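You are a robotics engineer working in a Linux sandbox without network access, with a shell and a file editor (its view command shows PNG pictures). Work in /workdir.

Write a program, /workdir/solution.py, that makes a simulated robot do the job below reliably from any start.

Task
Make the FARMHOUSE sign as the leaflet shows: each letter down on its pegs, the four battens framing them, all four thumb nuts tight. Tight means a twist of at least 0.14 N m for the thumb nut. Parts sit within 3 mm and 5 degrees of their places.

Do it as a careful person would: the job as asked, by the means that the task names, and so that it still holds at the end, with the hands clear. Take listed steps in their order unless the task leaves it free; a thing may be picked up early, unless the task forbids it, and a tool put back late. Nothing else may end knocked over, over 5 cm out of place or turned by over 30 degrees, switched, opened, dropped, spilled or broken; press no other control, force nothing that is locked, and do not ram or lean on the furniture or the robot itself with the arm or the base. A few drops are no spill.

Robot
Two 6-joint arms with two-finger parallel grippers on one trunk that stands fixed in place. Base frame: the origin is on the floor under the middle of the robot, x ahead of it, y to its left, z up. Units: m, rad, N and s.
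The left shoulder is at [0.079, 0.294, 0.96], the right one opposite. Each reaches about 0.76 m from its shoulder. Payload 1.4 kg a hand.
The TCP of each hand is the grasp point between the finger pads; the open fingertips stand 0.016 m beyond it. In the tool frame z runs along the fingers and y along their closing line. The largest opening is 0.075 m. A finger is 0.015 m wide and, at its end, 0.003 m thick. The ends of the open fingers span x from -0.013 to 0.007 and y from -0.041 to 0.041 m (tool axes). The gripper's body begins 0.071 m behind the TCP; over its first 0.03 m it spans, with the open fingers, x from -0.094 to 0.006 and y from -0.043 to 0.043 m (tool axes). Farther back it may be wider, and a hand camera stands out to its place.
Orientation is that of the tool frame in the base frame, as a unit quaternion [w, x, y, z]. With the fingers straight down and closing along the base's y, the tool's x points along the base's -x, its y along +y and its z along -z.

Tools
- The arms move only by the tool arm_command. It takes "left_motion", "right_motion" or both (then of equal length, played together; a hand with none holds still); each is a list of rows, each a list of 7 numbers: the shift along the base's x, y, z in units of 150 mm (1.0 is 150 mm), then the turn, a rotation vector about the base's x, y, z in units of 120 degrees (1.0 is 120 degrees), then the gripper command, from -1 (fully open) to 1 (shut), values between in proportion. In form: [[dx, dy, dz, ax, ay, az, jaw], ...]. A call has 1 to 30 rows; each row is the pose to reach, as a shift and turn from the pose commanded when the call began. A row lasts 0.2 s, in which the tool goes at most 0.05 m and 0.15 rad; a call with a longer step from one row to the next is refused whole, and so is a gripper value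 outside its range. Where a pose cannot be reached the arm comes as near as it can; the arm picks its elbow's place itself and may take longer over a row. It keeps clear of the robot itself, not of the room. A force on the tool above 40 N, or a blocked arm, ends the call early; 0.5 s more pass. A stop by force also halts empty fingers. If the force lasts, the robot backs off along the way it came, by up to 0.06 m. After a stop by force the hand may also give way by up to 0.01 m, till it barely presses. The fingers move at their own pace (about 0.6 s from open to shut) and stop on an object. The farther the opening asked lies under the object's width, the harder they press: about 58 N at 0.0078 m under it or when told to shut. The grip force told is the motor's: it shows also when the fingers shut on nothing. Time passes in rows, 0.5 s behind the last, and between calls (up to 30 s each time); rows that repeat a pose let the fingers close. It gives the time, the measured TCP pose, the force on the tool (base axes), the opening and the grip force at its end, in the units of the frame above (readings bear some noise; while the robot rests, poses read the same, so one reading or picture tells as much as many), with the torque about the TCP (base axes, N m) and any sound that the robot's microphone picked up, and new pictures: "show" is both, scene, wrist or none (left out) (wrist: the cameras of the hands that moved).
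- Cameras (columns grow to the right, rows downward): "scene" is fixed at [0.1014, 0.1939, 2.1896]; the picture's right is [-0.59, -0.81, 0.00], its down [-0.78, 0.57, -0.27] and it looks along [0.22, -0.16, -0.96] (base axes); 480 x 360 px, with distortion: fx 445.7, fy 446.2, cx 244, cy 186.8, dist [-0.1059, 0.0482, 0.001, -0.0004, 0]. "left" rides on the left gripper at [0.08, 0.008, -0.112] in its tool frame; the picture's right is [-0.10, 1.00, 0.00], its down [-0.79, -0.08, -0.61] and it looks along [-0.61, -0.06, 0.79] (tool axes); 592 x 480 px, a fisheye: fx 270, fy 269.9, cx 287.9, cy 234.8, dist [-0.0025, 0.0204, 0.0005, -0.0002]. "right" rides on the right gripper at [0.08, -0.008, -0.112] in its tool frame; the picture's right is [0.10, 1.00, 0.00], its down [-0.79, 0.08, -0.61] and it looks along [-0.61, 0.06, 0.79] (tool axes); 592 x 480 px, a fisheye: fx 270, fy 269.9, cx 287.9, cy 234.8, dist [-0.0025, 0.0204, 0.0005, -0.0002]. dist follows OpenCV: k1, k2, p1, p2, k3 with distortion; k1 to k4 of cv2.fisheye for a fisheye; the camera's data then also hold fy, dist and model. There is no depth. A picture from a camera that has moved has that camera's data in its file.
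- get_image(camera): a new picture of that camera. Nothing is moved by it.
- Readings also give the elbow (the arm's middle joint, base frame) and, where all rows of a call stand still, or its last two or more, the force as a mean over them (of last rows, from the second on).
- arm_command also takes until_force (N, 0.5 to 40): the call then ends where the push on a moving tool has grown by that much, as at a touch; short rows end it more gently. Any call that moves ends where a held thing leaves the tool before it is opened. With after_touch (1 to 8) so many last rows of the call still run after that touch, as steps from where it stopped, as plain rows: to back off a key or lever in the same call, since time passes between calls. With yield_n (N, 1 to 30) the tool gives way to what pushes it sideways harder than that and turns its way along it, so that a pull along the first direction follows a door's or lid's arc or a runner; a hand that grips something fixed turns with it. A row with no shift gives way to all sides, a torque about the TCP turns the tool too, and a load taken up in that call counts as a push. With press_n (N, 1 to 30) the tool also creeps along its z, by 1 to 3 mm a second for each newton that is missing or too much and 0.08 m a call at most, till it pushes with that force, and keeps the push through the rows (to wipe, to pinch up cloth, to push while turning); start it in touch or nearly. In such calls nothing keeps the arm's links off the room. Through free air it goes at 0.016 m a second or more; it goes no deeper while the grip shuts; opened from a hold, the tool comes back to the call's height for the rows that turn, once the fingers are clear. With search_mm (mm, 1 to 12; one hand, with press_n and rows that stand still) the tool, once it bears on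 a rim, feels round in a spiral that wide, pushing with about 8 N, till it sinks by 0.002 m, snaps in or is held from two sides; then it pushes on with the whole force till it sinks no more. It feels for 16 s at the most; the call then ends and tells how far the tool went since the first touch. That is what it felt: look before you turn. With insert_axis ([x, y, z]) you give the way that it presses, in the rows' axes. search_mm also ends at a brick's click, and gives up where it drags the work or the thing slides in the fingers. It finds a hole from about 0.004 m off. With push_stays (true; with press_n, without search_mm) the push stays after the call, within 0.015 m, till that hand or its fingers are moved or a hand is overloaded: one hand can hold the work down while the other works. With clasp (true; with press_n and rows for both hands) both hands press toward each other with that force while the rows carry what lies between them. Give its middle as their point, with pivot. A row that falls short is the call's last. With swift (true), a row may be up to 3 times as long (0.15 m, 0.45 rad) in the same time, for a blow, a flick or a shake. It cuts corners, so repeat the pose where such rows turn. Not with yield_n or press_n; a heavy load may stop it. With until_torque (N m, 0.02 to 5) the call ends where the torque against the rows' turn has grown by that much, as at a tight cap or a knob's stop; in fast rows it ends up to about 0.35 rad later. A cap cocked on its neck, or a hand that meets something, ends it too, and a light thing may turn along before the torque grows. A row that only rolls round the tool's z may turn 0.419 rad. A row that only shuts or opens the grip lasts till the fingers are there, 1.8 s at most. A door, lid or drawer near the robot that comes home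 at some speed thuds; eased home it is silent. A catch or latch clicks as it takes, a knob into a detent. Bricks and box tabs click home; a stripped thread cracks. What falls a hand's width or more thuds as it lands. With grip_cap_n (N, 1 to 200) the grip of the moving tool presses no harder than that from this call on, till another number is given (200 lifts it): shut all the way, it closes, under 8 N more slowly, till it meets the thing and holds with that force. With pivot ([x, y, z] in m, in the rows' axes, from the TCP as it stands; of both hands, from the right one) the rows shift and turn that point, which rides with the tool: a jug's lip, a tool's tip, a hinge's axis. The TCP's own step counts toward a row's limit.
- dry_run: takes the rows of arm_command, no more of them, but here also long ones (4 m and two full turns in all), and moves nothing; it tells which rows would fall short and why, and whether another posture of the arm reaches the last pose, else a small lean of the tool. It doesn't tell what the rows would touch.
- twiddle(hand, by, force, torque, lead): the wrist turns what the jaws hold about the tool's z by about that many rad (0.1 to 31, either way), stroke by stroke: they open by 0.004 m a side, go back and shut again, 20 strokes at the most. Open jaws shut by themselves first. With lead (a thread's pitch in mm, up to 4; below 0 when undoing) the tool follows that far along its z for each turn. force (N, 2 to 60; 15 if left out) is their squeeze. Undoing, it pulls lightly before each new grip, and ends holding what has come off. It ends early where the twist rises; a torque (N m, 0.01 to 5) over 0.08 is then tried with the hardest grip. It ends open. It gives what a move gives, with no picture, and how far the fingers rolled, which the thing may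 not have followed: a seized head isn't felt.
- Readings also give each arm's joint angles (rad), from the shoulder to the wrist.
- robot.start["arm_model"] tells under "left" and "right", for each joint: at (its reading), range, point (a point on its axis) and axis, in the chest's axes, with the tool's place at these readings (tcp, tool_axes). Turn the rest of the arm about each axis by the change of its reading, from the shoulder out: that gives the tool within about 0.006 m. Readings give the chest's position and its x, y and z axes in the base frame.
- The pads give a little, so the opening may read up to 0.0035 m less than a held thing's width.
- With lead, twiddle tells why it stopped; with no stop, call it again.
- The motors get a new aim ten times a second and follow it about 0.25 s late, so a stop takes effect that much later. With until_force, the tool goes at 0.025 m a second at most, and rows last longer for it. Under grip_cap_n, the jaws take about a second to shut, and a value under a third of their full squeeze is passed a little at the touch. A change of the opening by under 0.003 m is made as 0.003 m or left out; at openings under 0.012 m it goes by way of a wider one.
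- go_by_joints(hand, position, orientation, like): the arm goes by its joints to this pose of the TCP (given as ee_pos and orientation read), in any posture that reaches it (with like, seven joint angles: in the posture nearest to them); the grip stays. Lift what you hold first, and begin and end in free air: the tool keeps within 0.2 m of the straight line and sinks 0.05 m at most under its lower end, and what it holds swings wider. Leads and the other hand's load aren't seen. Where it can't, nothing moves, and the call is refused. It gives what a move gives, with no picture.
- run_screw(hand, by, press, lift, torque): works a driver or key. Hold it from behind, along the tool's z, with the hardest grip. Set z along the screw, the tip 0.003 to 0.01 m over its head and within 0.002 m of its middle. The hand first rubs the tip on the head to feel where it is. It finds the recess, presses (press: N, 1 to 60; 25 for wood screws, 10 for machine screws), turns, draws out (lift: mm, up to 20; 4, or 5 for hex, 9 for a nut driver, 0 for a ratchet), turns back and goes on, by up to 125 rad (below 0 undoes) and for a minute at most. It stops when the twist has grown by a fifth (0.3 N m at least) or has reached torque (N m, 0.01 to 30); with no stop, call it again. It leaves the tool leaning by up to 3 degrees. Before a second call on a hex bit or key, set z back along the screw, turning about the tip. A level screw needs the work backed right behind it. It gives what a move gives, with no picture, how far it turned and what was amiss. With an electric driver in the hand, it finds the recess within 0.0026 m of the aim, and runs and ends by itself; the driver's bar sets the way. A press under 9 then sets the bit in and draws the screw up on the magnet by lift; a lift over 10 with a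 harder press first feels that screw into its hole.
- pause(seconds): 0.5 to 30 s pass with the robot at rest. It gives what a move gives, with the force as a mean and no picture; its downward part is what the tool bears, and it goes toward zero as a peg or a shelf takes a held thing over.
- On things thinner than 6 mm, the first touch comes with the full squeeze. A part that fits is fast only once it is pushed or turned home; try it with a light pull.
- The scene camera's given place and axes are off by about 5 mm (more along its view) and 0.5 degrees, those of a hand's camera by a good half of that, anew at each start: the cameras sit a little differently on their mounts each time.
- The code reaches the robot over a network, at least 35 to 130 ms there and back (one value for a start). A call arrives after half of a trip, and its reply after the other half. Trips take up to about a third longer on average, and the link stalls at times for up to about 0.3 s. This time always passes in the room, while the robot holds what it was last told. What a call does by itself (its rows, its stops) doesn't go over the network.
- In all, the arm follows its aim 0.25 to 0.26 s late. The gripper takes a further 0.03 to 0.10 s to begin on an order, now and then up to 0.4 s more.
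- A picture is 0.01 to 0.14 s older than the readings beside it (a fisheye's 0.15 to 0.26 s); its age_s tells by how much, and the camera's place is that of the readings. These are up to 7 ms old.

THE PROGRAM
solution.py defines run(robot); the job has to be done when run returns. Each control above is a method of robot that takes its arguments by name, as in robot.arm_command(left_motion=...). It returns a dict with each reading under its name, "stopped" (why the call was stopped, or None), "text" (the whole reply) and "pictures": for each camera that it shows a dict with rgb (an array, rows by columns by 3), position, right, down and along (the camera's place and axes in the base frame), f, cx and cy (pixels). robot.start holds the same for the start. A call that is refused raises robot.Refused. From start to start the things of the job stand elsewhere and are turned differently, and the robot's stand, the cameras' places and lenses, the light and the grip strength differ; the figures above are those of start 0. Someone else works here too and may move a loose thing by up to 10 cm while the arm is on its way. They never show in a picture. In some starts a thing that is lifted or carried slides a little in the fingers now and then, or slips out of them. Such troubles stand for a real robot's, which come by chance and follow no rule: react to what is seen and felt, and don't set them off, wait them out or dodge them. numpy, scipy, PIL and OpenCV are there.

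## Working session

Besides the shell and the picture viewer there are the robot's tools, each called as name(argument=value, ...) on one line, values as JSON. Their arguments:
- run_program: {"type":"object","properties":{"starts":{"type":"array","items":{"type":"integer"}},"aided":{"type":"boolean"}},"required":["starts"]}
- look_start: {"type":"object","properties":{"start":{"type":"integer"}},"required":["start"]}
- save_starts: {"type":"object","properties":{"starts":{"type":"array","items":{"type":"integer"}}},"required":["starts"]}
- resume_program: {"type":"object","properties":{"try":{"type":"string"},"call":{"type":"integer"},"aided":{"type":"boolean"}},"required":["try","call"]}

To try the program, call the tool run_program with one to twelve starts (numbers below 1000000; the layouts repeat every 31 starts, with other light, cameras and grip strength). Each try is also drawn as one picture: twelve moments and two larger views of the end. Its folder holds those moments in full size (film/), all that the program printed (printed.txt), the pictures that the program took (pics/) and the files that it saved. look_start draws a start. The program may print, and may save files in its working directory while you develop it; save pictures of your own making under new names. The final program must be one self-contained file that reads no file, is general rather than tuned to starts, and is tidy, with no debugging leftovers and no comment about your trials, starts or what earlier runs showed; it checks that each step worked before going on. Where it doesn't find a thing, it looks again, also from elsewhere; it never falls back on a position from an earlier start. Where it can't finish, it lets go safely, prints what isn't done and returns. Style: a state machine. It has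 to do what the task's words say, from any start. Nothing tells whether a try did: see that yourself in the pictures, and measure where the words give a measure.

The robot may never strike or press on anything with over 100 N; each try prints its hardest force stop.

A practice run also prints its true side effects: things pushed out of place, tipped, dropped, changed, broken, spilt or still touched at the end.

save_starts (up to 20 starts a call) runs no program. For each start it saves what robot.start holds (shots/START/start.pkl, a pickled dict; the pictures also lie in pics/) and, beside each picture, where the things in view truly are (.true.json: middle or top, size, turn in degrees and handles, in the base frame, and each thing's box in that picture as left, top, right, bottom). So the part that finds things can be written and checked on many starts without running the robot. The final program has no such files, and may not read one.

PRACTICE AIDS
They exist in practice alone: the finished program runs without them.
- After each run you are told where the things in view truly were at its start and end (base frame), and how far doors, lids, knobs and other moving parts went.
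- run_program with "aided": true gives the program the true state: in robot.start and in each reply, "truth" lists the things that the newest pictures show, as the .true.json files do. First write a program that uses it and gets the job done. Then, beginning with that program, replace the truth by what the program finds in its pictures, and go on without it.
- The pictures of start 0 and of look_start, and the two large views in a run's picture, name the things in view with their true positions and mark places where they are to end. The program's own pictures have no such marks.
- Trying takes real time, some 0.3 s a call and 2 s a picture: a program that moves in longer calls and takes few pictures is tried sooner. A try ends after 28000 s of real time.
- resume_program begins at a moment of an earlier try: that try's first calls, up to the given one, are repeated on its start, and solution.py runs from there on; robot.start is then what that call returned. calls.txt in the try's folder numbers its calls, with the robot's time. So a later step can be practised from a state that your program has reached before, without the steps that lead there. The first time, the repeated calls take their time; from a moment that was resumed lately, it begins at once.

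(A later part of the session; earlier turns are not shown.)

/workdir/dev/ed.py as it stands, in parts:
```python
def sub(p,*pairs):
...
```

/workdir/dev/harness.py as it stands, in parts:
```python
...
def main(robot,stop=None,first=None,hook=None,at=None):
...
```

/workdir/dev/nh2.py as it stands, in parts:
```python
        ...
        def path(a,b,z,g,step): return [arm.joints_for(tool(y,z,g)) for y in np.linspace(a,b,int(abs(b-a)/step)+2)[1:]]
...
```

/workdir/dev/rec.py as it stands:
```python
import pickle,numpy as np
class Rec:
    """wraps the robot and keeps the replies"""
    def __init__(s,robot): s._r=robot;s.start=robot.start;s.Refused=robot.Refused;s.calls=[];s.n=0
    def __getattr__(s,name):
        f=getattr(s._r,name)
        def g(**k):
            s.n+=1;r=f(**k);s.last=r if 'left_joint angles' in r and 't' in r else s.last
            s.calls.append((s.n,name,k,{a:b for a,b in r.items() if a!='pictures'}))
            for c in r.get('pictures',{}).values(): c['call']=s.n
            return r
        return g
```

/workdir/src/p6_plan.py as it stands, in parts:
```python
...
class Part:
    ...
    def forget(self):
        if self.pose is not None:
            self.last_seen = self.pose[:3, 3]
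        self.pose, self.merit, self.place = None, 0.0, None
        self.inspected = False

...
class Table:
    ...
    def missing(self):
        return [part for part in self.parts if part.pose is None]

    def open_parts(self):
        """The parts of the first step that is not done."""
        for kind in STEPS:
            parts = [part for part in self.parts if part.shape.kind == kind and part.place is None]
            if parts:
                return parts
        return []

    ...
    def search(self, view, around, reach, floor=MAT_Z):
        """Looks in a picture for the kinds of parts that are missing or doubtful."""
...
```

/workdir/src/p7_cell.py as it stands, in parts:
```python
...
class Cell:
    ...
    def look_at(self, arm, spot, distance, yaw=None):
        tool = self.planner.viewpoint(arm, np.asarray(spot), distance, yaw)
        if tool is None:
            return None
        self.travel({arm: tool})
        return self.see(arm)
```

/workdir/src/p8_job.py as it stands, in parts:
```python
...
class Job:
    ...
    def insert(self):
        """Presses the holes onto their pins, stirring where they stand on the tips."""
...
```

```bash
cd /workdir; cat dev/harness.py dev/dv.py dev/ed.py dev/sm.py dev/pl4.py dev/nh4.py; ls; ls dev; df -h . | tail -1
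```

```text
"""dev wrapper: logs, checkpoints, resume"""
import sys,os,io,traceback,copyreg
import dv
from dv import *
from rec import Rec
class Pk(pickle.Pickler):
    def persistent_id(s,o):
        if isinstance(o,Rec): return 'robot'
        if isinstance(o,Shape): return 'shape:'+o.name
        if isinstance(o,np.ndarray) and o.shape==(4,4):
            for sh,ps in PLACES.items():
                for i,p in enumerate(ps):
                    if p is o: return 'place:%s:%d'%(sh.name,i)
SH={s.name:s for s in list(PLACES)+[BOARD,MAT,PIN,STUD]}
def dumps(o): f=io.BytesIO();Pk(f).dump(o);return f.getvalue()
def loads(b,robot=None):
    class Un(pickle.Unpickler):
        def persistent_load(s,i):
            if i=='robot': return robot
            a=i.split(':');return SH[a[1]] if a[0]=='shape' else PLACES[SH[a[1]]][int(a[2])]
    return Un(io.BytesIO(b)).load()
LOG=[];ST=['',None]
def note(*a):
    open('trace.txt','a').write(' '.join(str(x) for x in a)+'\n')
def mm(v,d=1): return '('+','.join('%.*f'%(d,x*1000) for x in np.ravel(v))+')'
def install(R):
    see0=Cell.see;meas0=Cell.measure;fb0=dv.fit_board;last={}
    def fb(*a,**k): last['f']=fb0(*a,**k);return last['f']
    dv.fit_board=fb
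    def see(s,arm,*a,**k):
        before=arm.tool;v=see0(s,arm,*a,**k);f=last['f'];v.n=R.n
        LOG.append(dict(n=R.n,state=ST[0],side=arm.side,tool=v.tool,model=before,mount=arm.mount,gains=arm.gains,opening=arm.opening,q=arm.q,cmd=arm.command,board=s.calibration.board,tied=v.tied,fits=[],solids=[(a.name,b) for a,b in s.table.solids()]))
        note('  see',R.n,arm.side[0],'%.2f/%d'%(f.share,f.count),mm(f.pose[:3,3]-before[:3,3]),'o%.1f'%(arm.opening*1e3));return v
    def meas(s,view,part,pose,*a,**k):
        f=meas0(s,view,part,pose,*a,**k);LOG[-1]['fits'].append((part.shape.name,pose,f and f.pose));j=ST[1]
        if j.plan and part is j.plan.part:
            if f is None: note('    fit',part.shape.name,'none')
            else:
                ref=j.plan.goal if ST[0] in('align','check','insert','lay_down') else pose
                h=at_height(part.shape.holes,-part.shape.height/2);h=h[norm(apply(ref,h)-view.tool[:3,3],axis=1)<.25]
                note('    fit',part.shape.name,'%.2f/%d'%(f.share,f.count),*[mm(x) for x in apply(f.pose,h)-apply(ref,h)],'tilt%.1f'%(tilt_of(f.pose)/DEG))
        return f
    fo0=Body.follow
    def fo(s,paths,*a,**k):
        try: fo0(s,paths,*a,**k)
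        finally:
            if ST[0] in('insert','lay_down','screw','seat','tighten'): note('    move',R.n,*[mm(arm.tool[:3,3]-arm.tool_at(p[-1])[:3,3])+' F'+str(R.last[arm.side+'_force']) for arm,p in paths.items()])
    Body.follow=fo
    Cell.see=see;Cell.measure=meas
    import nh4;nh4.logways()
def find_checkpoint(robot,at):
    C=pickle.load(open('/workdir/runs/%s/ck.pkl'%at[0],'rb'));return at[1],C[at[1]][2],C[at[1]][3]
def main(robot,stop=None,first=None,hook=None,at=None):
    R=Rec(robot);R.last=robot.start;install(R);CK={}
    if robot.start['t']>0:
        n,name,b=find_checkpoint(robot,at);job=loads(b,R);R.last=r0=R.pause(seconds=.5);R.n=n+1;state=getattr(job,first or name);print('resumed',n,name)
    else: job=Job(R);state=job.wake
    ST[1]=job;t0=time.time();dv.print=lambda *a:note('PRINT',*a)
    def wrapstate(name):
        f=getattr(Job,name)
        def g(s):
            ST[0]=name;r=R.last;CK[R.n]=(r['t'],list(r['left_joint angles'])+list(r['right_joint angles']),name,dumps(s))
            pl=s.plan;extra=''
            if name=='approach': extra='%s %s cost%.1f at%s yaw%.0f tilt%.0f '%(pl.part.shape.name,'stop' if pl.place is None else '',pl.cost,mm(pl.part.pose[:3,3],0),yaw_of(pl.part.pose)/DEG,tilt_of(pl.part.pose)/DEG)+' '.join('%s w%.0f o%.0f p%.0f l%.0f'%(a.side,h.width*1e3,h.opening*1e3,np.arcsin((pl.part.pose@h.coming)[2,0])/-DEG,np.arcsin((pl.part.pose@h.coming)[2,1])/DEG) for a,h in pl.holds.items())+(' to%s tilt%.0f'%(mm(pl.goal[:3,3],0),tilt_of(pl.goal)/DEG) if pl.place is None else '')
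            note(name,R.n,'t%.0f'%r['t'],'rt%.0f'%(time.time()-t0),extra)
            if name=='choose': flush()
            if stop and stop(s,name): return None
            try: return f(s)
            except Exception as e: note('!!',type(e).__name__,e,R.n);raise
        g.__name__=name;setattr(Job,name,g)
    def flush():
        pickle.dump(CK,open('ck.pkl','wb'));pickle.dump((LOG,R.calls),open('log.pkl','wb'))
    for name in dv.STATES if hasattr(dv,'STATES') else [k for k,f in vars(Job).items() if callable(f) and f.__code__.co_argcount==1 and not k.startswith('_') and 'return self.' in (__import__('inspect').getsource(f)) or k=='finish']: wrapstate(name)
    try:
        if hook: hook(job,R)
        else: job.run(getattr(job,state.__name__))
    finally:
        r=R.last;CK[R.n]=(r['t'],list(r['left_joint angles'])+list(r['right_joint angles']),'choose',dumps(job));flush()
        note('end',R.n,'board',job.cell.calibration.state[:4])
import glob,pickle,json,sys,time
for _f in sorted(glob.glob('/workdir/src/p[0-9]*.py')): exec(compile(open(_f).read(),_f,'exec'))
from base import save,gam,loadpic,truth,campose
np.set_printoptions(precision=4,suppress=True,linewidth=170)
def draw(view,items,s=2,crop=None,g=0.7):
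    im=cv2.resize(gam(np.asarray(view.lens['rgb']),g),None,fx=s,fy=s,interpolation=cv2.INTER_CUBIC)
    for pts,col in items:
        for u in view.pixels(pts):
            if abs(u).max()<2000: cv2.circle(im,tuple((((u+.5)*s-.5)*4).round().astype(int)),3,col,-1,cv2.LINE_AA,2)
    if crop is not None:
        u=view.pixels(np.asarray(crop[0],float));im=cv2.getRectSubPix(im,crop[1],(float(u[0]*s),float(u[1]*s)))
    return im
def tile(ims,n):
    ims=list(ims)+[ims[0]*0]*(-len(ims)%n);return np.vstack([np.hstack(ims[i:i+n]) for i in range(0,len(ims),n)])
def sub(p,*pairs):
    import glob
    p=glob.glob('/workdir/src/'+p+'*')[0];s=open(p).read()
    for a,b in zip(pairs[::2],pairs[1::2]):
        if isinstance(a,tuple):
            assert s.count(a[0])==1,(p,a,s.count(a[0]));i=s.index(a[0]);j=s.index(a[1],i) if a[1] else len(s);s=s[:i]+b+s[j:]
        else:
            assert s.count(a)==1,(p,a,s.count(a));s=s.replace(a,b)
    open(p,'w').write(s)
import sys,glob,re
for f in sorted(glob.glob('/workdir/runs/'+sys.argv[1]+'*/trace.txt')):
    print('==',f.split('/')[3]);line='';st=''
    for l in open(f):
        w=l.split()
        if l.startswith('approach'):
            if line: print(line)
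            line=' '.join(w[1:2]+w[4:])+' |' if '-v' in sys.argv else w[1]+' '+l[l.index(w[3])+len(w[3]):l.index('cost')].strip()+' |';st=''
        elif l.startswith('!!'): line+=' ['+' '.join(w[1:])+']'
        elif l.startswith('PRINT'): 
            if ':' not in w[1]: line+=' <'+' '.join(w[1:])[:80]+'>'
        elif not l.startswith(' '):
            st=w[0]
            if st not in('grip','carry','release','check','choose','insert','seat'): line+=' '+{'align':'a','retry':'R'}.get(st,st)+(w[1] if st in('seek','survey','end') else '')
            if st=='finish': line+=' '+w[2]+' '+w[3]
        elif w[0]=='see' and st in('align',): line+='.'
    print(line)
from pl1 import *
from harness import mm
for st in map(int,sys.argv[1:]):
    tb,arms,P=fake(st)
    for p in tb.parts:
        if p.shape is not NUT: p.place=tb.free_places(p.shape)[0];p.pose=p.place
    for p in [p for p in tb.parts if p.shape is NUT and p.pose is not None]:
        at=p.pose[:3,3]*[1,1,0];p.pose=lying(NUT,turn([0,np.pi,0]),at);o=[];t0=time.time()
        for i in range(6):
            pl=P.plan(p)
            if not pl: o.append('NONE');break
            (a,h),=pl.holds.items();T=p.pose@h.coming;G=pl.goal@h.tool
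            o.append('%s%.0f p%.0f/%.0f%s t%.0f'%(a.side[0],pl.cost,np.arccos(-T[2,2])/DEG,np.arccos(-G[2,2])/DEG,mm(pl.goal[:2,3],0),tilt_of(pl.goal)/DEG))
            if pl.place is not None: p.place=p.pose=pl.place;break
            p.pose=resting(NUT,pl.goal)
        print(st,'x%.2f'%arms[0].calibration.state[0],mm(at[:2],0),' | '.join(o),'%.0fs'%(time.time()-t0),flush=True)
from dv import *
from harness import note,mm,ST
import dv
def logways():
    f0=dv.fit_nut_all_ways
    def f(view,c,solids=()):
        fits=f0(view,c,solids)
        if ST[0]=='inspect':
            cl=np.array([nut_likeness(view,x) for x in fits]);cl-=cl.max()
            note('    ways a%.0f'%(np.arccos(unit(view.eye-c)[2])/DEG),mm(c,0),'c%.2f'%max(x.closeness for x in fits),'%.2f'%cl[0],*['%.2f@%d'%(cl[1+18*i:19+18*i].max(),20*cl[1+18*i:19+18*i].argmax()) for i in range(3)],'%.2f'%cl[-1])
        return fits
    dv.fit_nut_all_ways=f
def hook(job,R):
    job.wake();job.calibrate();job.survey()
    def op(s): return [p for p in s.parts if p.shape is NUT and not(p.inspected and tilt_of(p.pose)<.3) and p.failures<5]
    Table.open_parts=op
    def tighten(s): return None
    Job.tighten=tighten
    job.run(job.choose)
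dev
old
pics
runs
shots
solution.py
src
start0
v
__pycache__
a1.py
a2.py
a3.py
b1.py
b2.py
b3.py
b4.py
b5.py
b6.py
base.py
c1.py
cl.py
dv.py
e1.py
e10.py
e11.py
e2.py
e3.py
e4.py
e5.py
e6.py
e7.py
e8.py
e9.py
ed.py
ef.py
glyph.py
h1.py
h2.py
h3.py
h4.py
h5.py
harness.py
i1.py
ih.py
ih2.py
j1.py
j2.py
kin0.py
lay.py
letters.pkl
lf.py
mosaic.npy
n1.py
n2.py
n3.py
n4.py
n5.py
n6.py
n7.py
n8.py
n9.py
nh1.py
nh2.py
nh3.py
nh4.py
pl1.py
pl2.py
pl3.py
pl4.py
pl5.py
pl6.py
poses0.pkl
poses1.pkl
poses2.pkl
rec.py
s1.py
s2.py
s3.py
s4.py
s5.py
s6.py
show.py
sm.py
st.py
startposes.pkl
sv.py
sv2.py
sv3.py
t1.py
t10.py
t2.py
t3.py
t4.py
t5.py
t6.py
t7.py
t8.py
t9.py
u1.py
views.pkl
x1.py
x10.py
x11.py
x12.py
x13.py
x14.py
x2.py
x3.py
x4.py
x5.py
x6.py
x7.py
x8.py
x9.py
/dev/vda        252G  3.6G   78G   5% /
```

```bash
cd /workdir; cat src/p2_shapes.py | cut -c1-170
```

```text
# ---------------------------------------------------------------- the shapes of the parts

# An edge is sought in one channel, a mix of red, green and blue; ANY takes any change of colour.
RED, GREEN, TIN, ORANGE, BRASS, LIGHT, DIM, ANY = range(8)
CHANNELS = np.array([(1, 0, 0), (0, 1, 0), (-0.5, 1.5, -2), (-1.3, 1.8, 0), (-1, -1, 2), (1 / 3, 1 / 3, 1 / 3),
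                     (-1, 0, 0), (0, 0, 0)])
ANY_CHANGE = np.array([(1 / 3, 1 / 3, 1 / 3), (1.5, -1.5, 0), (0.5, 0.5, -1)])


def arc(x, y, radius, start, end, pieces):
    angles = np.linspace(start, end, pieces + 1) * DEG
    return list(zip(x + radius * np.cos(angles), y + radius * np.sin(angles)))


def twice(points):
    return points + [(-x, -y) for x, y in points]


def box(length, width, x=0.0):
    return [(x + a * length / 2, b * width / 2) for a, b in ((-1, -1), (1, -1), (1, 1), (-1, 1))]


def edges_along(points, channel, step, margin=1.0, closed=True):
    """Samples of a line in mm, as rows: place, direction, channel.

    In the picture the channel has to rise toward the line's right.
    """
    points = np.asarray(points, float)
    rows = []
    for a, b in zip(points if closed else points[:-1], np.roll(points, -1, 0)):
        length = norm(b - a)
        end = min(margin, length / 2)
        count = max(1, round((length - 2 * end) / step))
        for s in end + (np.arange(count) + 0.5) * (length - 2 * end) / count:
            rows.append(np.r_[(a + s / length * (b - a)) * MM, (b - a) / length, channel])
    return np.array(rows)


def at_height(points, z):
    return np.c_[np.asarray(points, float), np.full(len(points), z)]


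def hole_edges(x, y, z, channel):
    return edges_along(at_height(arc(x, y, HOLE / 2, 360, 0, 10)[:-1], z), channel, 2.0)


def moved(edges, M):
    return np.c_[apply(M, edges[:, :3]), edges[:, 3:6] @ M[:3, :3].T, edges[:, 6:]]


class Shape:
    """An outline drawn out to a height, with its origin in the middle."""

    GRID, BORDER = 0.5, 12.0

    def __init__(self, name, kind, loops, height, holes, grips, symmetric=False):
        self.name, self.kind, self.loops, self.symmetric = name, kind, loops, symmetric
        self.height = height * MM
        self.holes = np.array(holes, float) * MM
        self.grips = grips
        self.outline = np.array(loops[0], float) * MM
        self.radius = norm(self.outline, axis=1).max()
        self.corner = np.array(loops[0], float).min(0) - self.BORDER
        columns, rows = (-2 * self.corner / self.GRID + 1).astype(int)
        inside = np.zeros((rows, columns), np.uint8)
        polygons = [np.int32((np.array(loop) - self.corner) / self.GRID * 16) for loop in loops]
        cv2.fillPoly(inside, polygons, 1, shift=4)
        gap = cv2.distanceTransform(1 - inside, cv2.DIST_L2, 5) - cv2.distanceTransform(inside, cv2.DIST_L2, 5)
        self.gaps = gap * self.GRID * MM
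        self.rim = edges_along(at_height(loops[0], -height / 2), ANY, 6.0, 0.0)[:, :3]

    def gap(self, points):
        """The distance of points from the solid, below zero within it."""
        cell = (points[..., :2] / MM - self.corner) / self.GRID
        near = np.clip(cell, 0, np.array(self.gaps.shape[::-1]) - 1)
        index = np.rint(near).astype(int)
        level = self.gaps[index[..., 1], index[..., 0]] + norm(cell - near, axis=-1) * self.GRID * MM
        return np.maximum(level, np.abs(points[..., 2]) - self.height / 2)

    def edges(self, eye):
        """The edges that show from an eye in the part's frame."""
        raise NotImplementedError

    def close_edges(self, eye):
        """The edges for a close look at a part that is known to be there, whatever lies behind it."""
        edges = self.edges(eye)
        return np.c_[edges[:, :6], np.full(len(edges), ANY)]


WORD = "FARMHOUSE"
HOLE = 6.0
LETTER_PITCH, LETTER_HEIGHT = 60.0, 16.0
BATTEN_WIDTH, BATTEN_HEIGHT = 20.0, 18.0
BOARD_LENGTH, BOARD_WIDTH, BOARD_HEIGHT = 600.0, 134.0, 10.0
STUD_X, STUD_Y = 290.0, 57.0
PEG_HEIGHT, PEG_RADIUS = 14.5 * MM, 2.4 * MM
STUD_HEIGHT, STUD_RADIUS = 28.0 * MM, 2.5 * MM
MAT_HEIGHT = 8.0 * MM
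MAT_Z = -BOARD_HEIGHT * MM
TABLE_Z = MAT_Z - MAT_HEIGHT

HALF_S = [(22.2, 16.8), (19, 22.7), (14.8, 26.2), (10.2, 28.3), (5, 29), (-5, 29), (-10.6, 28.1), (-15.6, 25.7),
          (-19.6, 21.8), (-22.2, 16.8), (-23, 11.2), (-22.1, 5.6), (-19.5, 0.5), (-15.6, -3.2), (-10.5, -5.7),
          (-5, -6.3), (5.1, -6.2), (8.9, -7.4), (10.8, -11.4), (8.7, -15.3), (5.1, -16.3), (-5.1, -16.3),
          (-8.7, -15.3), (-10.9, -11.5)]
BOWL = arc(-5, -11, 18, 180, 270, 3) + arc(5, -11, 18, 270, 360, 3)
INNER_BOWL = arc(5, -11, 5, 360, 270, 2) + arc(-5, -11, 5, 270, 180, 2)
OUTLINES = {
    "F": [[(-21.5, -29), (-8.5, -29), (-8.5, -8), (14.5, -8), (14.5, 4), (-8.5, 4), (-8.5, 16), (21.5, 16),
           (21.5, 29), (-21.5, 29)]],
    "A": [[(-24, -29), (-10, -29), (-7.25, -18), (7.25, -18), (10, -29), (24, -29), (8, 29), (-8, 29)],
          [(4.5, -7), (-4.5, -7), (0, 11)]],
    "R": [[(-23, -29), (-10, -29), (-10, -8), (-4, -8), (8, -29), (23, -29), (10.4, -7.1)]
          + arc(7, 6, 14, -60, 0, 2) + arc(7, 15, 14, 0, 90, 3) + [(-23, 29)],
          [(7, 4), (-10, 4), (-10, 17), (7, 17)]],
    "M": [[(-25, -29), (-12.5, -29), (-12.5, 5), (-4, -19), (4, -19), (12.5, 5), (12.5, -29), (25, -29),
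           (25, 29), (10, 29), (0, 0), (-10, 29), (-25, 29)]],
    "H": [twice([(-23, -29), (-10, -29), (-10, -6), (10, -6), (10, -29), (23, -29)])],
    "O": [twice(BOWL), twice(INNER_BOWL)],
    "U": [BOWL + [(23, 29), (10, 29)] + INNER_BOWL + [(-10, 29), (-23, 29)]],
    "S": [twice(HALF_S)],
    "E": [[(-21.5, -29), (21.5, -29), (21.5, -16), (-8.5, -16), (-8.5, -6), (14.5, -6), (14.5, 6), (-8.5, 6),
           (-8.5, 16), (21.5, 16), (21.5, 29), (-21.5, 29)]],
}
LETTER_HOLES = {
    "F": [(-15, -21), (13.5, 22.5)], "A": [(-15, -21), (0, 21)], "R": [(11, -21), (-16.5, 21.5)],
    "M": [(-18.8, -21), (18, 22)], "H": [(-16.5, -21), (16.5, 21)], "O": [(0, -22.5), (0, 22.5)],
    "U": [(0, -22.5), (-16.5, 21)], "S": [(0, -22.5), (0, 22.5)], "E": [(13.5, -22.5), (13.5, 22.5)],
}
# A grip is: x and y of its middle, the direction in which the fingers close (degrees), its width.
LETTER_GRIPS = {
    "F": [(-3.5, -2, 0, 36), (-15, 0, 90, 58)],
    "A": [(9, 0, 90, 58), (-9, 0, 90, 58)],
    "R": [(-1, 9, 0, 44), (-16, 0, 90, 58)],
    "M": [(0, 0, 0, 50), (-18.5, 0, 90, 58), (18.5, 0, 90, 58)],
    "H": [(0, 0, 0, 46), (-16.5, 0, 90, 58), (16.5, 0, 90, 58)],
    "O": [(0, 0, 0, 46), (0, 0, 90, 58)],
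    "U": [(0, 0, 0, 46)],
    "S": [(0, 0, 90, 58), (0, 14, 0, 45), (0, -14, 0, 45)],
    "E": [(-3.5, 0, 0, 36), (-3, 0, 90, 58)],
}


class Letter(Shape):
    def __init__(self, name):
        super().__init__(name, "letter", OUTLINES[name], LETTER_HEIGHT, LETTER_HOLES[name], LETTER_GRIPS[name],
                         symmetric=name in "HOS")
        top = LETTER_HEIGHT / 2
        self.face = np.vstack([edges_along(at_height(loop, top), TIN, 2.0) for loop in self.loops])
        self.bores = np.vstack([hole_edges(x, y, top, TIN) for x, y in LETTER_HOLES[name]])
        self.size = len(self.face) + len(self.bores)

    def edges(self, eye):
        return np.vstack([self.face, self.bores])

    def close_edges(self, eye):
        channels = np.r_[np.full(len(self.face), ANY), np.full(len(self.bores), DIM)]
        return np.c_[self.edges(eye)[:, :6], channels]


LETTERS = {name: Letter(name) for name in WORD}


def letter_place(name):
    """Where a letter belongs, in the board's frame: its top's middle, x along the word."""
    return shift((WORD.index(name) - 4) * LETTER_PITCH * MM, 0, LETTER_HEIGHT * MM / 2)


BOARD = Shape("board", "board", [box(BOARD_LENGTH, BOARD_WIDTH)], BOARD_HEIGHT, [], [])
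PRINT = np.vstack([edges_along(at_height(np.array(loop) + letter_place(name)[:2, 3] / MM, 0), RED, 3.0, 1.5)
                   for name in WORD for loop in OUTLINES[name]])
BOARD_RIM = edges_along(at_height(BOARD.loops[0], 0), GREEN, 4.0, 3.0)
PEGS = np.vstack([apply(letter_place(name), at_height(LETTERS[name].holes, -LETTER_HEIGHT * MM / 2)) for name in WORD])
STUDS = np.array([[a * STUD_X, b * STUD_Y, 0] for a in (-1, 1) for b in (-1, 1)]) * MM
MAT = Shape("mat", "mat", [box(860, 340)], MAT_HEIGHT / MM, [], [])
MAT_PLACE = shift(0, 3 * MM, MAT_Z - MAT_HEIGHT / 2)
PIN = Shape("pin", "pin", [arc(0, 0, 2.5, 0, 360, 8)[:-1]], 2 * PEG_HEIGHT / MM, [], [])
STUD = Shape("stud", "pin", [arc(0, 0, 5.5, 0, 360, 8)[:-1]], 2 * STUD_HEIGHT / MM, [], [])


def board_rim(eye):
    """The board's outline against the mat: its upper edge on the far sides, its lower on the near ones."""
    rim = BOARD_RIM.copy()
    rim[(np.cross(rim[:, 3:6], UP) * (eye - rim[:, :3])).sum(1) > 0, 2] = MAT_Z
    return rim


def board_edges(eye):
    return np.vstack([PRINT, board_rim(eye)])


class Batten(Shape):
    """A batten with a half lap and a hole at each end; the lap is its lower or its upper half."""

    def __init__(self, name, length, lap_below, grips):
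        end, half, top = length / 2, BATTEN_WIDTH / 2, BATTEN_HEIGHT / 2
        holes = [(-end + half, 0), (end - half, 0)]
        super().__init__(name, name, [box(length, BATTEN_WIDTH)], BATTEN_HEIGHT, holes, grips, symmetric=True)
        self.lap_top = 0.0 if lap_below else top
        up, step = (1 if lap_below else -1), end - BATTEN_WIDTH
        self.blocks = np.array([[(-step, -half, -top), (step, half, top)],
                                [(-end, -half, self.lap_top - top), (end, half, self.lap_top)]]) * MM
        profile = np.array([(-end, 0, -top), (end, 0, -top), (end, 0, 0), (step, 0, 0), (step, 0, top),
                            (-step, 0, top), (-step, 0, 0), (-end, 0, 0)])[::up] * [1, 1, up]
        across = np.array([0, 1.0, 0])
        normals = np.cross(across, unit(np.roll(profile, -1, 0) - profile))
        rows = []
        for a, b, normal, before in zip(profile, np.roll(profile, -1, 0), normals, np.roll(normals, 1, 0)):
            for start, stop, left, right in ((a - half * across, b - half * across, -across, normal),
                                             (b + half * across, a + half * across, across, normal),
                                             (a + half * across, a - half * across, before, normal)):
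                line = edges_along([start, stop], ORANGE, 2.0 if norm(stop - start) < 30 else 3.0, 1.5, closed=False)
                rows.append(np.c_[line, np.tile(np.r_[left, right], (len(line), 1))])
        self.corners = np.vstack(rows)
        self.bores = np.vstack([hole_edges(x, y, self.lap_top, DIM) for x, y in holes])

    def crossed(self, points, ways):
        """Which rays from points on the surface pass through the batten."""
        low, high = self.blocks[:, None, 0] + 0.3 * MM, self.blocks[:, None, 1] - 0.3 * MM
        a, b = (low - points) / (ways + 1e-12), (high - points) / (ways + 1e-12)
        return (np.maximum(np.minimum(a, b).max(2), 0) < np.maximum(a, b).min(2)).any(0)

    def edges(self, eye):
        """Outer edges where one face shows, and creases where a side shows below a top."""
        edges, left, right = self.corners[:, :7].copy(), self.corners[:, 7:10], self.corners[:, 10:]
        sight = unit(eye - edges[:, :3])
        on_left, on_right = (left * sight).sum(1), (right * sight).sum(1)
        outer = (on_left * on_right < 0) & ~self.crossed(edges[:, :3], -sight)
        crease = (np.minimum(on_left, on_right) > 0.15) & (np.maximum(left[:, 2], right[:, 2]) > 0.5)
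        edges[np.where(crease, right[:, 2] > 0.5, on_right > 0), 3:6] *= -1
        edges[crease, 6] = DIM
        edges = np.vstack([edges[outer | crease], self.bores])
        return edges[~self.crossed(edges[:, :3], unit(eye - edges[:, :3]))]

    def close_edges(self, eye):
        edges = super().close_edges(eye)
        return edges[np.abs(edges[:, 0] - eye[0]) < 0.25]


SHORT = Batten("short batten", BOARD_WIDTH, True, [(0, 0, 90, BATTEN_WIDTH)])
LONG = Batten("long batten", BOARD_LENGTH, False, [(x, 0, 90, BATTEN_WIDTH) for x in (245, -245, 225, -225)])


class Nut(Shape):
    """A thumb nut: two round bodies, the knob and the collar. It can lie at each of the TILTS."""

    # Radius and height as they show: against a bright ground, black looks smaller than it is.
    PROFILE = [(3, -8.4), (6.9, -8.4), (6.9, -3.7), (10.5, -3.7), (10.5, 5), (8.3, 8), (4, 8.5)]
    TILTS = np.array([0, 54, 90, 122, 180]) * DEG
    WIDTH = 21 * MM

    def __init__(self):
        super().__init__("thumb nut", "nut", [arc(0, 0, 11, 0, 360, 16)[:-1]], 18.0, [(0, 0)], [])
        self.rings = [at_height(arc(0, 0, radius, 0, 360, 24)[:-1], z) for radius, z in self.PROFILE]
        self.bodies = [np.vstack(self.rings[3:]), np.vstack(self.rings[1:3])]
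        self.rim = np.vstack(self.bodies)[::2] * 1.06 * MM
        self.bore = edges_along(self.rings[0][::-2], LIGHT, 1.0, 0.0)

    def edges(self, eye):
        """The outline against what lies behind, and the bore if that shows."""
        ahead = unit(eye)
        right = unit(np.cross([0.36, 0.48, 0.8] if abs(ahead[2]) < 0.3 else [1, 0, 0], ahead))
        plane = np.array([right, np.cross(ahead, right)])

        def on_plane(points):
            return np.float32((points - eye) @ plane.T / ((eye - points) @ ahead)[:, None] * norm(eye) / MM)

        hulls = [body[cv2.convexHull(on_plane(body * MM), returnPoints=False)[:, 0]] for body in self.bodies]
        rows = [self.bore] if ahead[2] < -0.5 else []
        for own, other in (hulls, hulls[::-1]):
            edges, cover = edges_along(own, LIGHT, 1.5, 0.0), on_plane(other * MM)
            rows.append(edges[[cv2.pointPolygonTest(cover, at.tolist(), True) < -0.3 for at in on_plane(edges[:, :3])]])
        return np.vstack(rows)


NUT = Nut()


def floor_at(point):
    """The height of the board, the mat or the table under a point."""
    for solid, place, height in ((BOARD, np.eye(4), 0.0), (MAT, MAT_PLACE, MAT_Z)):
        if (np.abs(point[:2] - place[:2, 3]) < solid.outline.max(0) + 3 * MM).all():
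            return height
    return TABLE_Z


def lying(shape, R, point, way=UP):
    """The pose, turned by R, in which a part touches its floor, on a line through a point."""
    def at(floor):
        return point + way * (floor - (shape.rim @ R[2]).min() - point[2]) / way[2]

    return frame(R, at(floor_at(at(MAT_Z))))


def resting(shape, pose, eye=None):
    """The pose in which a part lies squarely on its floor, if it nearly does; it keeps its line of sight."""
    centre, tilt = pose[:3, 3], tilt_of(pose)
    stable = NUT.TILTS[np.abs(NUT.TILTS - tilt).argmin()] if shape is NUT else 0.0
    R = turn(unit(np.cross(UP, pose[:3, 2])) * (stable - tilt)) @ pose[:3, :3]
    rest = lying(shape, R, centre, UP if eye is None else eye - centre)
    return pose if abs(rest[2, 3] - centre[2]) > 13 * MM or (shape is not NUT and tilt > 4 * DEG) else rest


def post_edges(feet, radius, low, high, channel, eye):
    """The two sides of upright round posts, as they show from the eye."""
    rows = []
    for foot in feet:
        toward = unit((eye - foot) * [1, 1, 0])
        across = np.cross(UP, toward)
        for z in np.arange(low, high, 2 * MM):
            for sign in (1, -1):
                rows.append(np.r_[foot + sign * radius * across + z * UP, sign * UP, channel])
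    return np.array(rows)


# One finger in the tool's frame, with the jaws shut: the outer edge on the camera's side, and the
# far edge of its pad.
FINGER_BACK = np.array([(6.5, 2.0, 15.6), (6.5, 2.9, 12), (6.5, 4.9, 0), (6.5, 7, -12), (6.5, 12.9, -26),
                        (6.5, 18.2, -38), (6.5, 24, -56)])
FINGER_PAD = np.array([(4.5, 0, 16), (-4.5, 0, 16), (-8.5, 0, 13), (-21.5, 0.4, -0.5), (-35.5, 1.3, -16),
                       (-52, 2.2, -34)])


def finger_edges(opening):
    rows = []
    for sign in (1, -1):
        for line, way in ((FINGER_BACK[:-1], -sign), (FINGER_PAD[:-1], sign)):
            line = (line + [0, opening / MM / 2, 0]) * [1, sign, 1]
            rows.append(edges_along(line[::way], LIGHT, 1.5, 0.3, closed=False))
    return np.vstack(rows)


def nominal_mount(side):
    """The hand camera in the tool's frame."""
    s = 1 if side == "left" else -1
    u, _, v = np.linalg.svd(np.array([[-0.0985 * s, 0.995, 0], [-0.787, -0.078 * s, -0.612],
                                      [-0.609, -0.060 * s, 0.791]]).T)
    return frame(u @ v, (0.08, 0.008 * s, -0.1113))
```

```bash
cd /workdir/dev; cat pl1.py; cat pl6.py; timeout 500 python3 pl4.py 0 3 2>&1 | tail -20
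```

```text
from lay import *
def fake(st):
    B,T=layout(st);cal=Calibration();cal.state[:4]=[*B[:3,3],yaw_of(B)]
    arms=[Arm(s,cal,{s+'_joint angles':[0,0,0,1.57,1.57,1.57,0],s+'_opening':.075,s+'_moment':[0,0,0]}) for s in SIDES]
    tb=Table()
    for t in T:
        n=t['name'];sh=LETTERS[n[4].upper()] if 'letter' in n else SHORT if 'short' in n else LONG if 'long' in n else NUT if 'nut' in n else None
        if sh is None: continue
        M=inverse(B)@flat(*t['centre'],t['yaw']*DEG)
        if t['tilt']>3 and sh is not NUT:
            q=apply(inverse(MAT_PLACE),M[:3,3])[:2];o=np.abs(q)-MAT.outline.max(0);d=np.zeros(3);d[o.argmax()]=np.sign(q[o.argmax()])
            M[:3,:3]=turn(np.cross(UP,d)*t['tilt']*DEG)@M[:3,:3]
        ps=[p for p in tb.parts if p.shape is sh and p.pose is None]
        if ps and not any(p.pose is not None and p.covers(sh,M) for p in tb.parts): ps[0].pose=M;ps[0].merit=100
    return tb,arms,Planner(tb,arms)
def desc(pl):
    return '%s%s:%s%.1f'%(pl.part.shape.name[0] if pl.part.shape.kind=='letter' else pl.part.shape.name[:2],'' if pl.place is not None else '*',''.join(a.side[0]+('p' if h.pressed else '') for a,h in pl.holds.items()),pl.cost)
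if __name__=='__main__':
  for st in (map(int,sys.argv[1:]) if sys.argv[1:] else range(31)):
    tb,arms,P=fake(st);t0=time.time();o=[]
    for k in range(30):
        ps=[p for p in tb.open_parts() if p.pose is not None and p.shape is not NUT]
        if not ps:
            un=[p for p in tb.open_parts() if p.shape is not NUT]
            if not un: break
            for p in un: p.place=tb.free_places(p.shape)[0];p.pose=p.place;o.append('?'+p.shape.name[:2])
            continue
        ps.sort(key=lambda p:abs(PLACES[p.shape][0][0,3])+(p.pose[1,3] if p.shape is LONG else 0));pl=None
        for p in ps:
            pl=P.direct(p,p.pose)
            if pl and pl.cost<2.5: break
        else:
            pls=[x for x in(P.plan(p) for p in ps) if x];pl=min(pls,key=lambda x:x.cost,default=None)
        if pl is None: o.append('STUCK'+str([p.shape.name for p in ps]));break
        o.append(desc(pl));pl.part.pose=pl.goal;pl.part.place=pl.place
    print(st,*o,'%.0fs'%(time.time()-t0),flush=True)
from lay import *
from harness import mm
for st in range(31):
    B,T=layout(st);o=[]
    for t in T:
        c=np.array(t['centre']);b=apply(inverse(B),c)
        if 'nut' in t['name']:
            r=min(norm(c[:2]-SHOULDER[s][:2]-[.06,0]) for s in SIDES);o.append('%s r%.3f t%d%s'%(mm(b[:2],0),r,t['tilt'],'*' if r>.675 else ''))
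        if 'leaf' in t['name']: o.append('LEAF%s %s y%d t%d'%(mm(b[:2],0),t['size'],t['yaw'],t['tilt']))
    print(st,'x%.2f'%B[0,3],*o)
0 x0.41 (-370,162) l10 p47/33(-372,0) t100 | l6 p50/34(-372,-55) t14 | l0 p10/10(-290,-57) t0 5s
0 x0.41 (135,224) r11 p47/33(372,0) t100 | r7 p10/26(372,0) t54 | r0 p24/30(372,-55) t0 | r0 p10/10(290,-57) t0 10s
0 x0.41 (-465,168) l10 p47/33(-372,0) t100 | l6 p50/34(-372,-55) t14 | l0 p10/10(-290,57) t0 5s
3 x0.47 (-341,247) l11 p47/33(-372,0) t100 | l5 p50/34(-372,-110) t14 | l0 p10/10(-290,-57) t0 4s
3 x0.47 (343,117) r10 p47/33(372,-55) t100 | r5 p50/35(372,-110) t0 | r0 p10/10(290,-57) t0 5s
3 x0.47 (-349,38) l10 p47/33(-372,0) t100 | l5 p50/34(-372,-110) t14 | l0 p10/10(-290,57) t0 5s
```

```bash
cd /workdir/dev; cat > x15.py <<'E'
from ed import sub
sub('p8','MOST_FAILURES = 8','MOST_FAILURES, MOST_TROUBLES = 12, 90',
'self.troubles < 60','self.troubles < MOST_TROUBLES',
'        self.troubles = 0\n','        self.troubles = self.surveys = 0\n',
('        """Looks over the table until no part is missing."""','    def seek'),
'''        """Looks over the table until no part is missing, each time from other places."""
        aside = 0.045 * (self.surveys > 0) * np.array([np.cos(2.4 * self.surveys), np.sin(2.4 * self.surveys), 0])
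        self.surveys += 1
        for spots, wanted in ((SURVEY[:6], self.table.parts), (SURVEY[6:], self.table.open_parts())):
            for arm in self.cell.arms[::-1]:
                for x, y in spots:
                    spot = aside + (arm.outward * x, y, MAT_Z)
                    view = any(part.pose is None for part in wanted) and self.cell.look_at(arm, spot, 0.22)
                    if view:
                        self.table.search(view, spot, 0.14)
        for part in self.table.open_parts():
            part.failures += 3 * (part.pose is None)
        return self.choose

''',
'''            for part in parts:
                part.failures += 2 * (part.pose is None)
            return self.seek''','''            return self.seek''',
'''        return self.vet if self.plan else self.finish
''','''        return self.vet if self.plan else self.doubt

    def doubt(self):
        """Has the parts for which no way was found sought and measured anew."""
        for part in self.table.open_parts():
            part.failures += 3
            part.forget()
        return self.choose
''')
E
python3 x15.py; cd ..; cat > solution.py <<'E'
import sys
sys.path.insert(0,'/workdir/dev')
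import harness
def run(robot):
    harness.main(robot,stop=lambda j,n: n=='choose' and j.troubles>11)
E
python3 -c "
import sys; sys.path.insert(0,'dev'); import harness"
```

```text
(no output)
```

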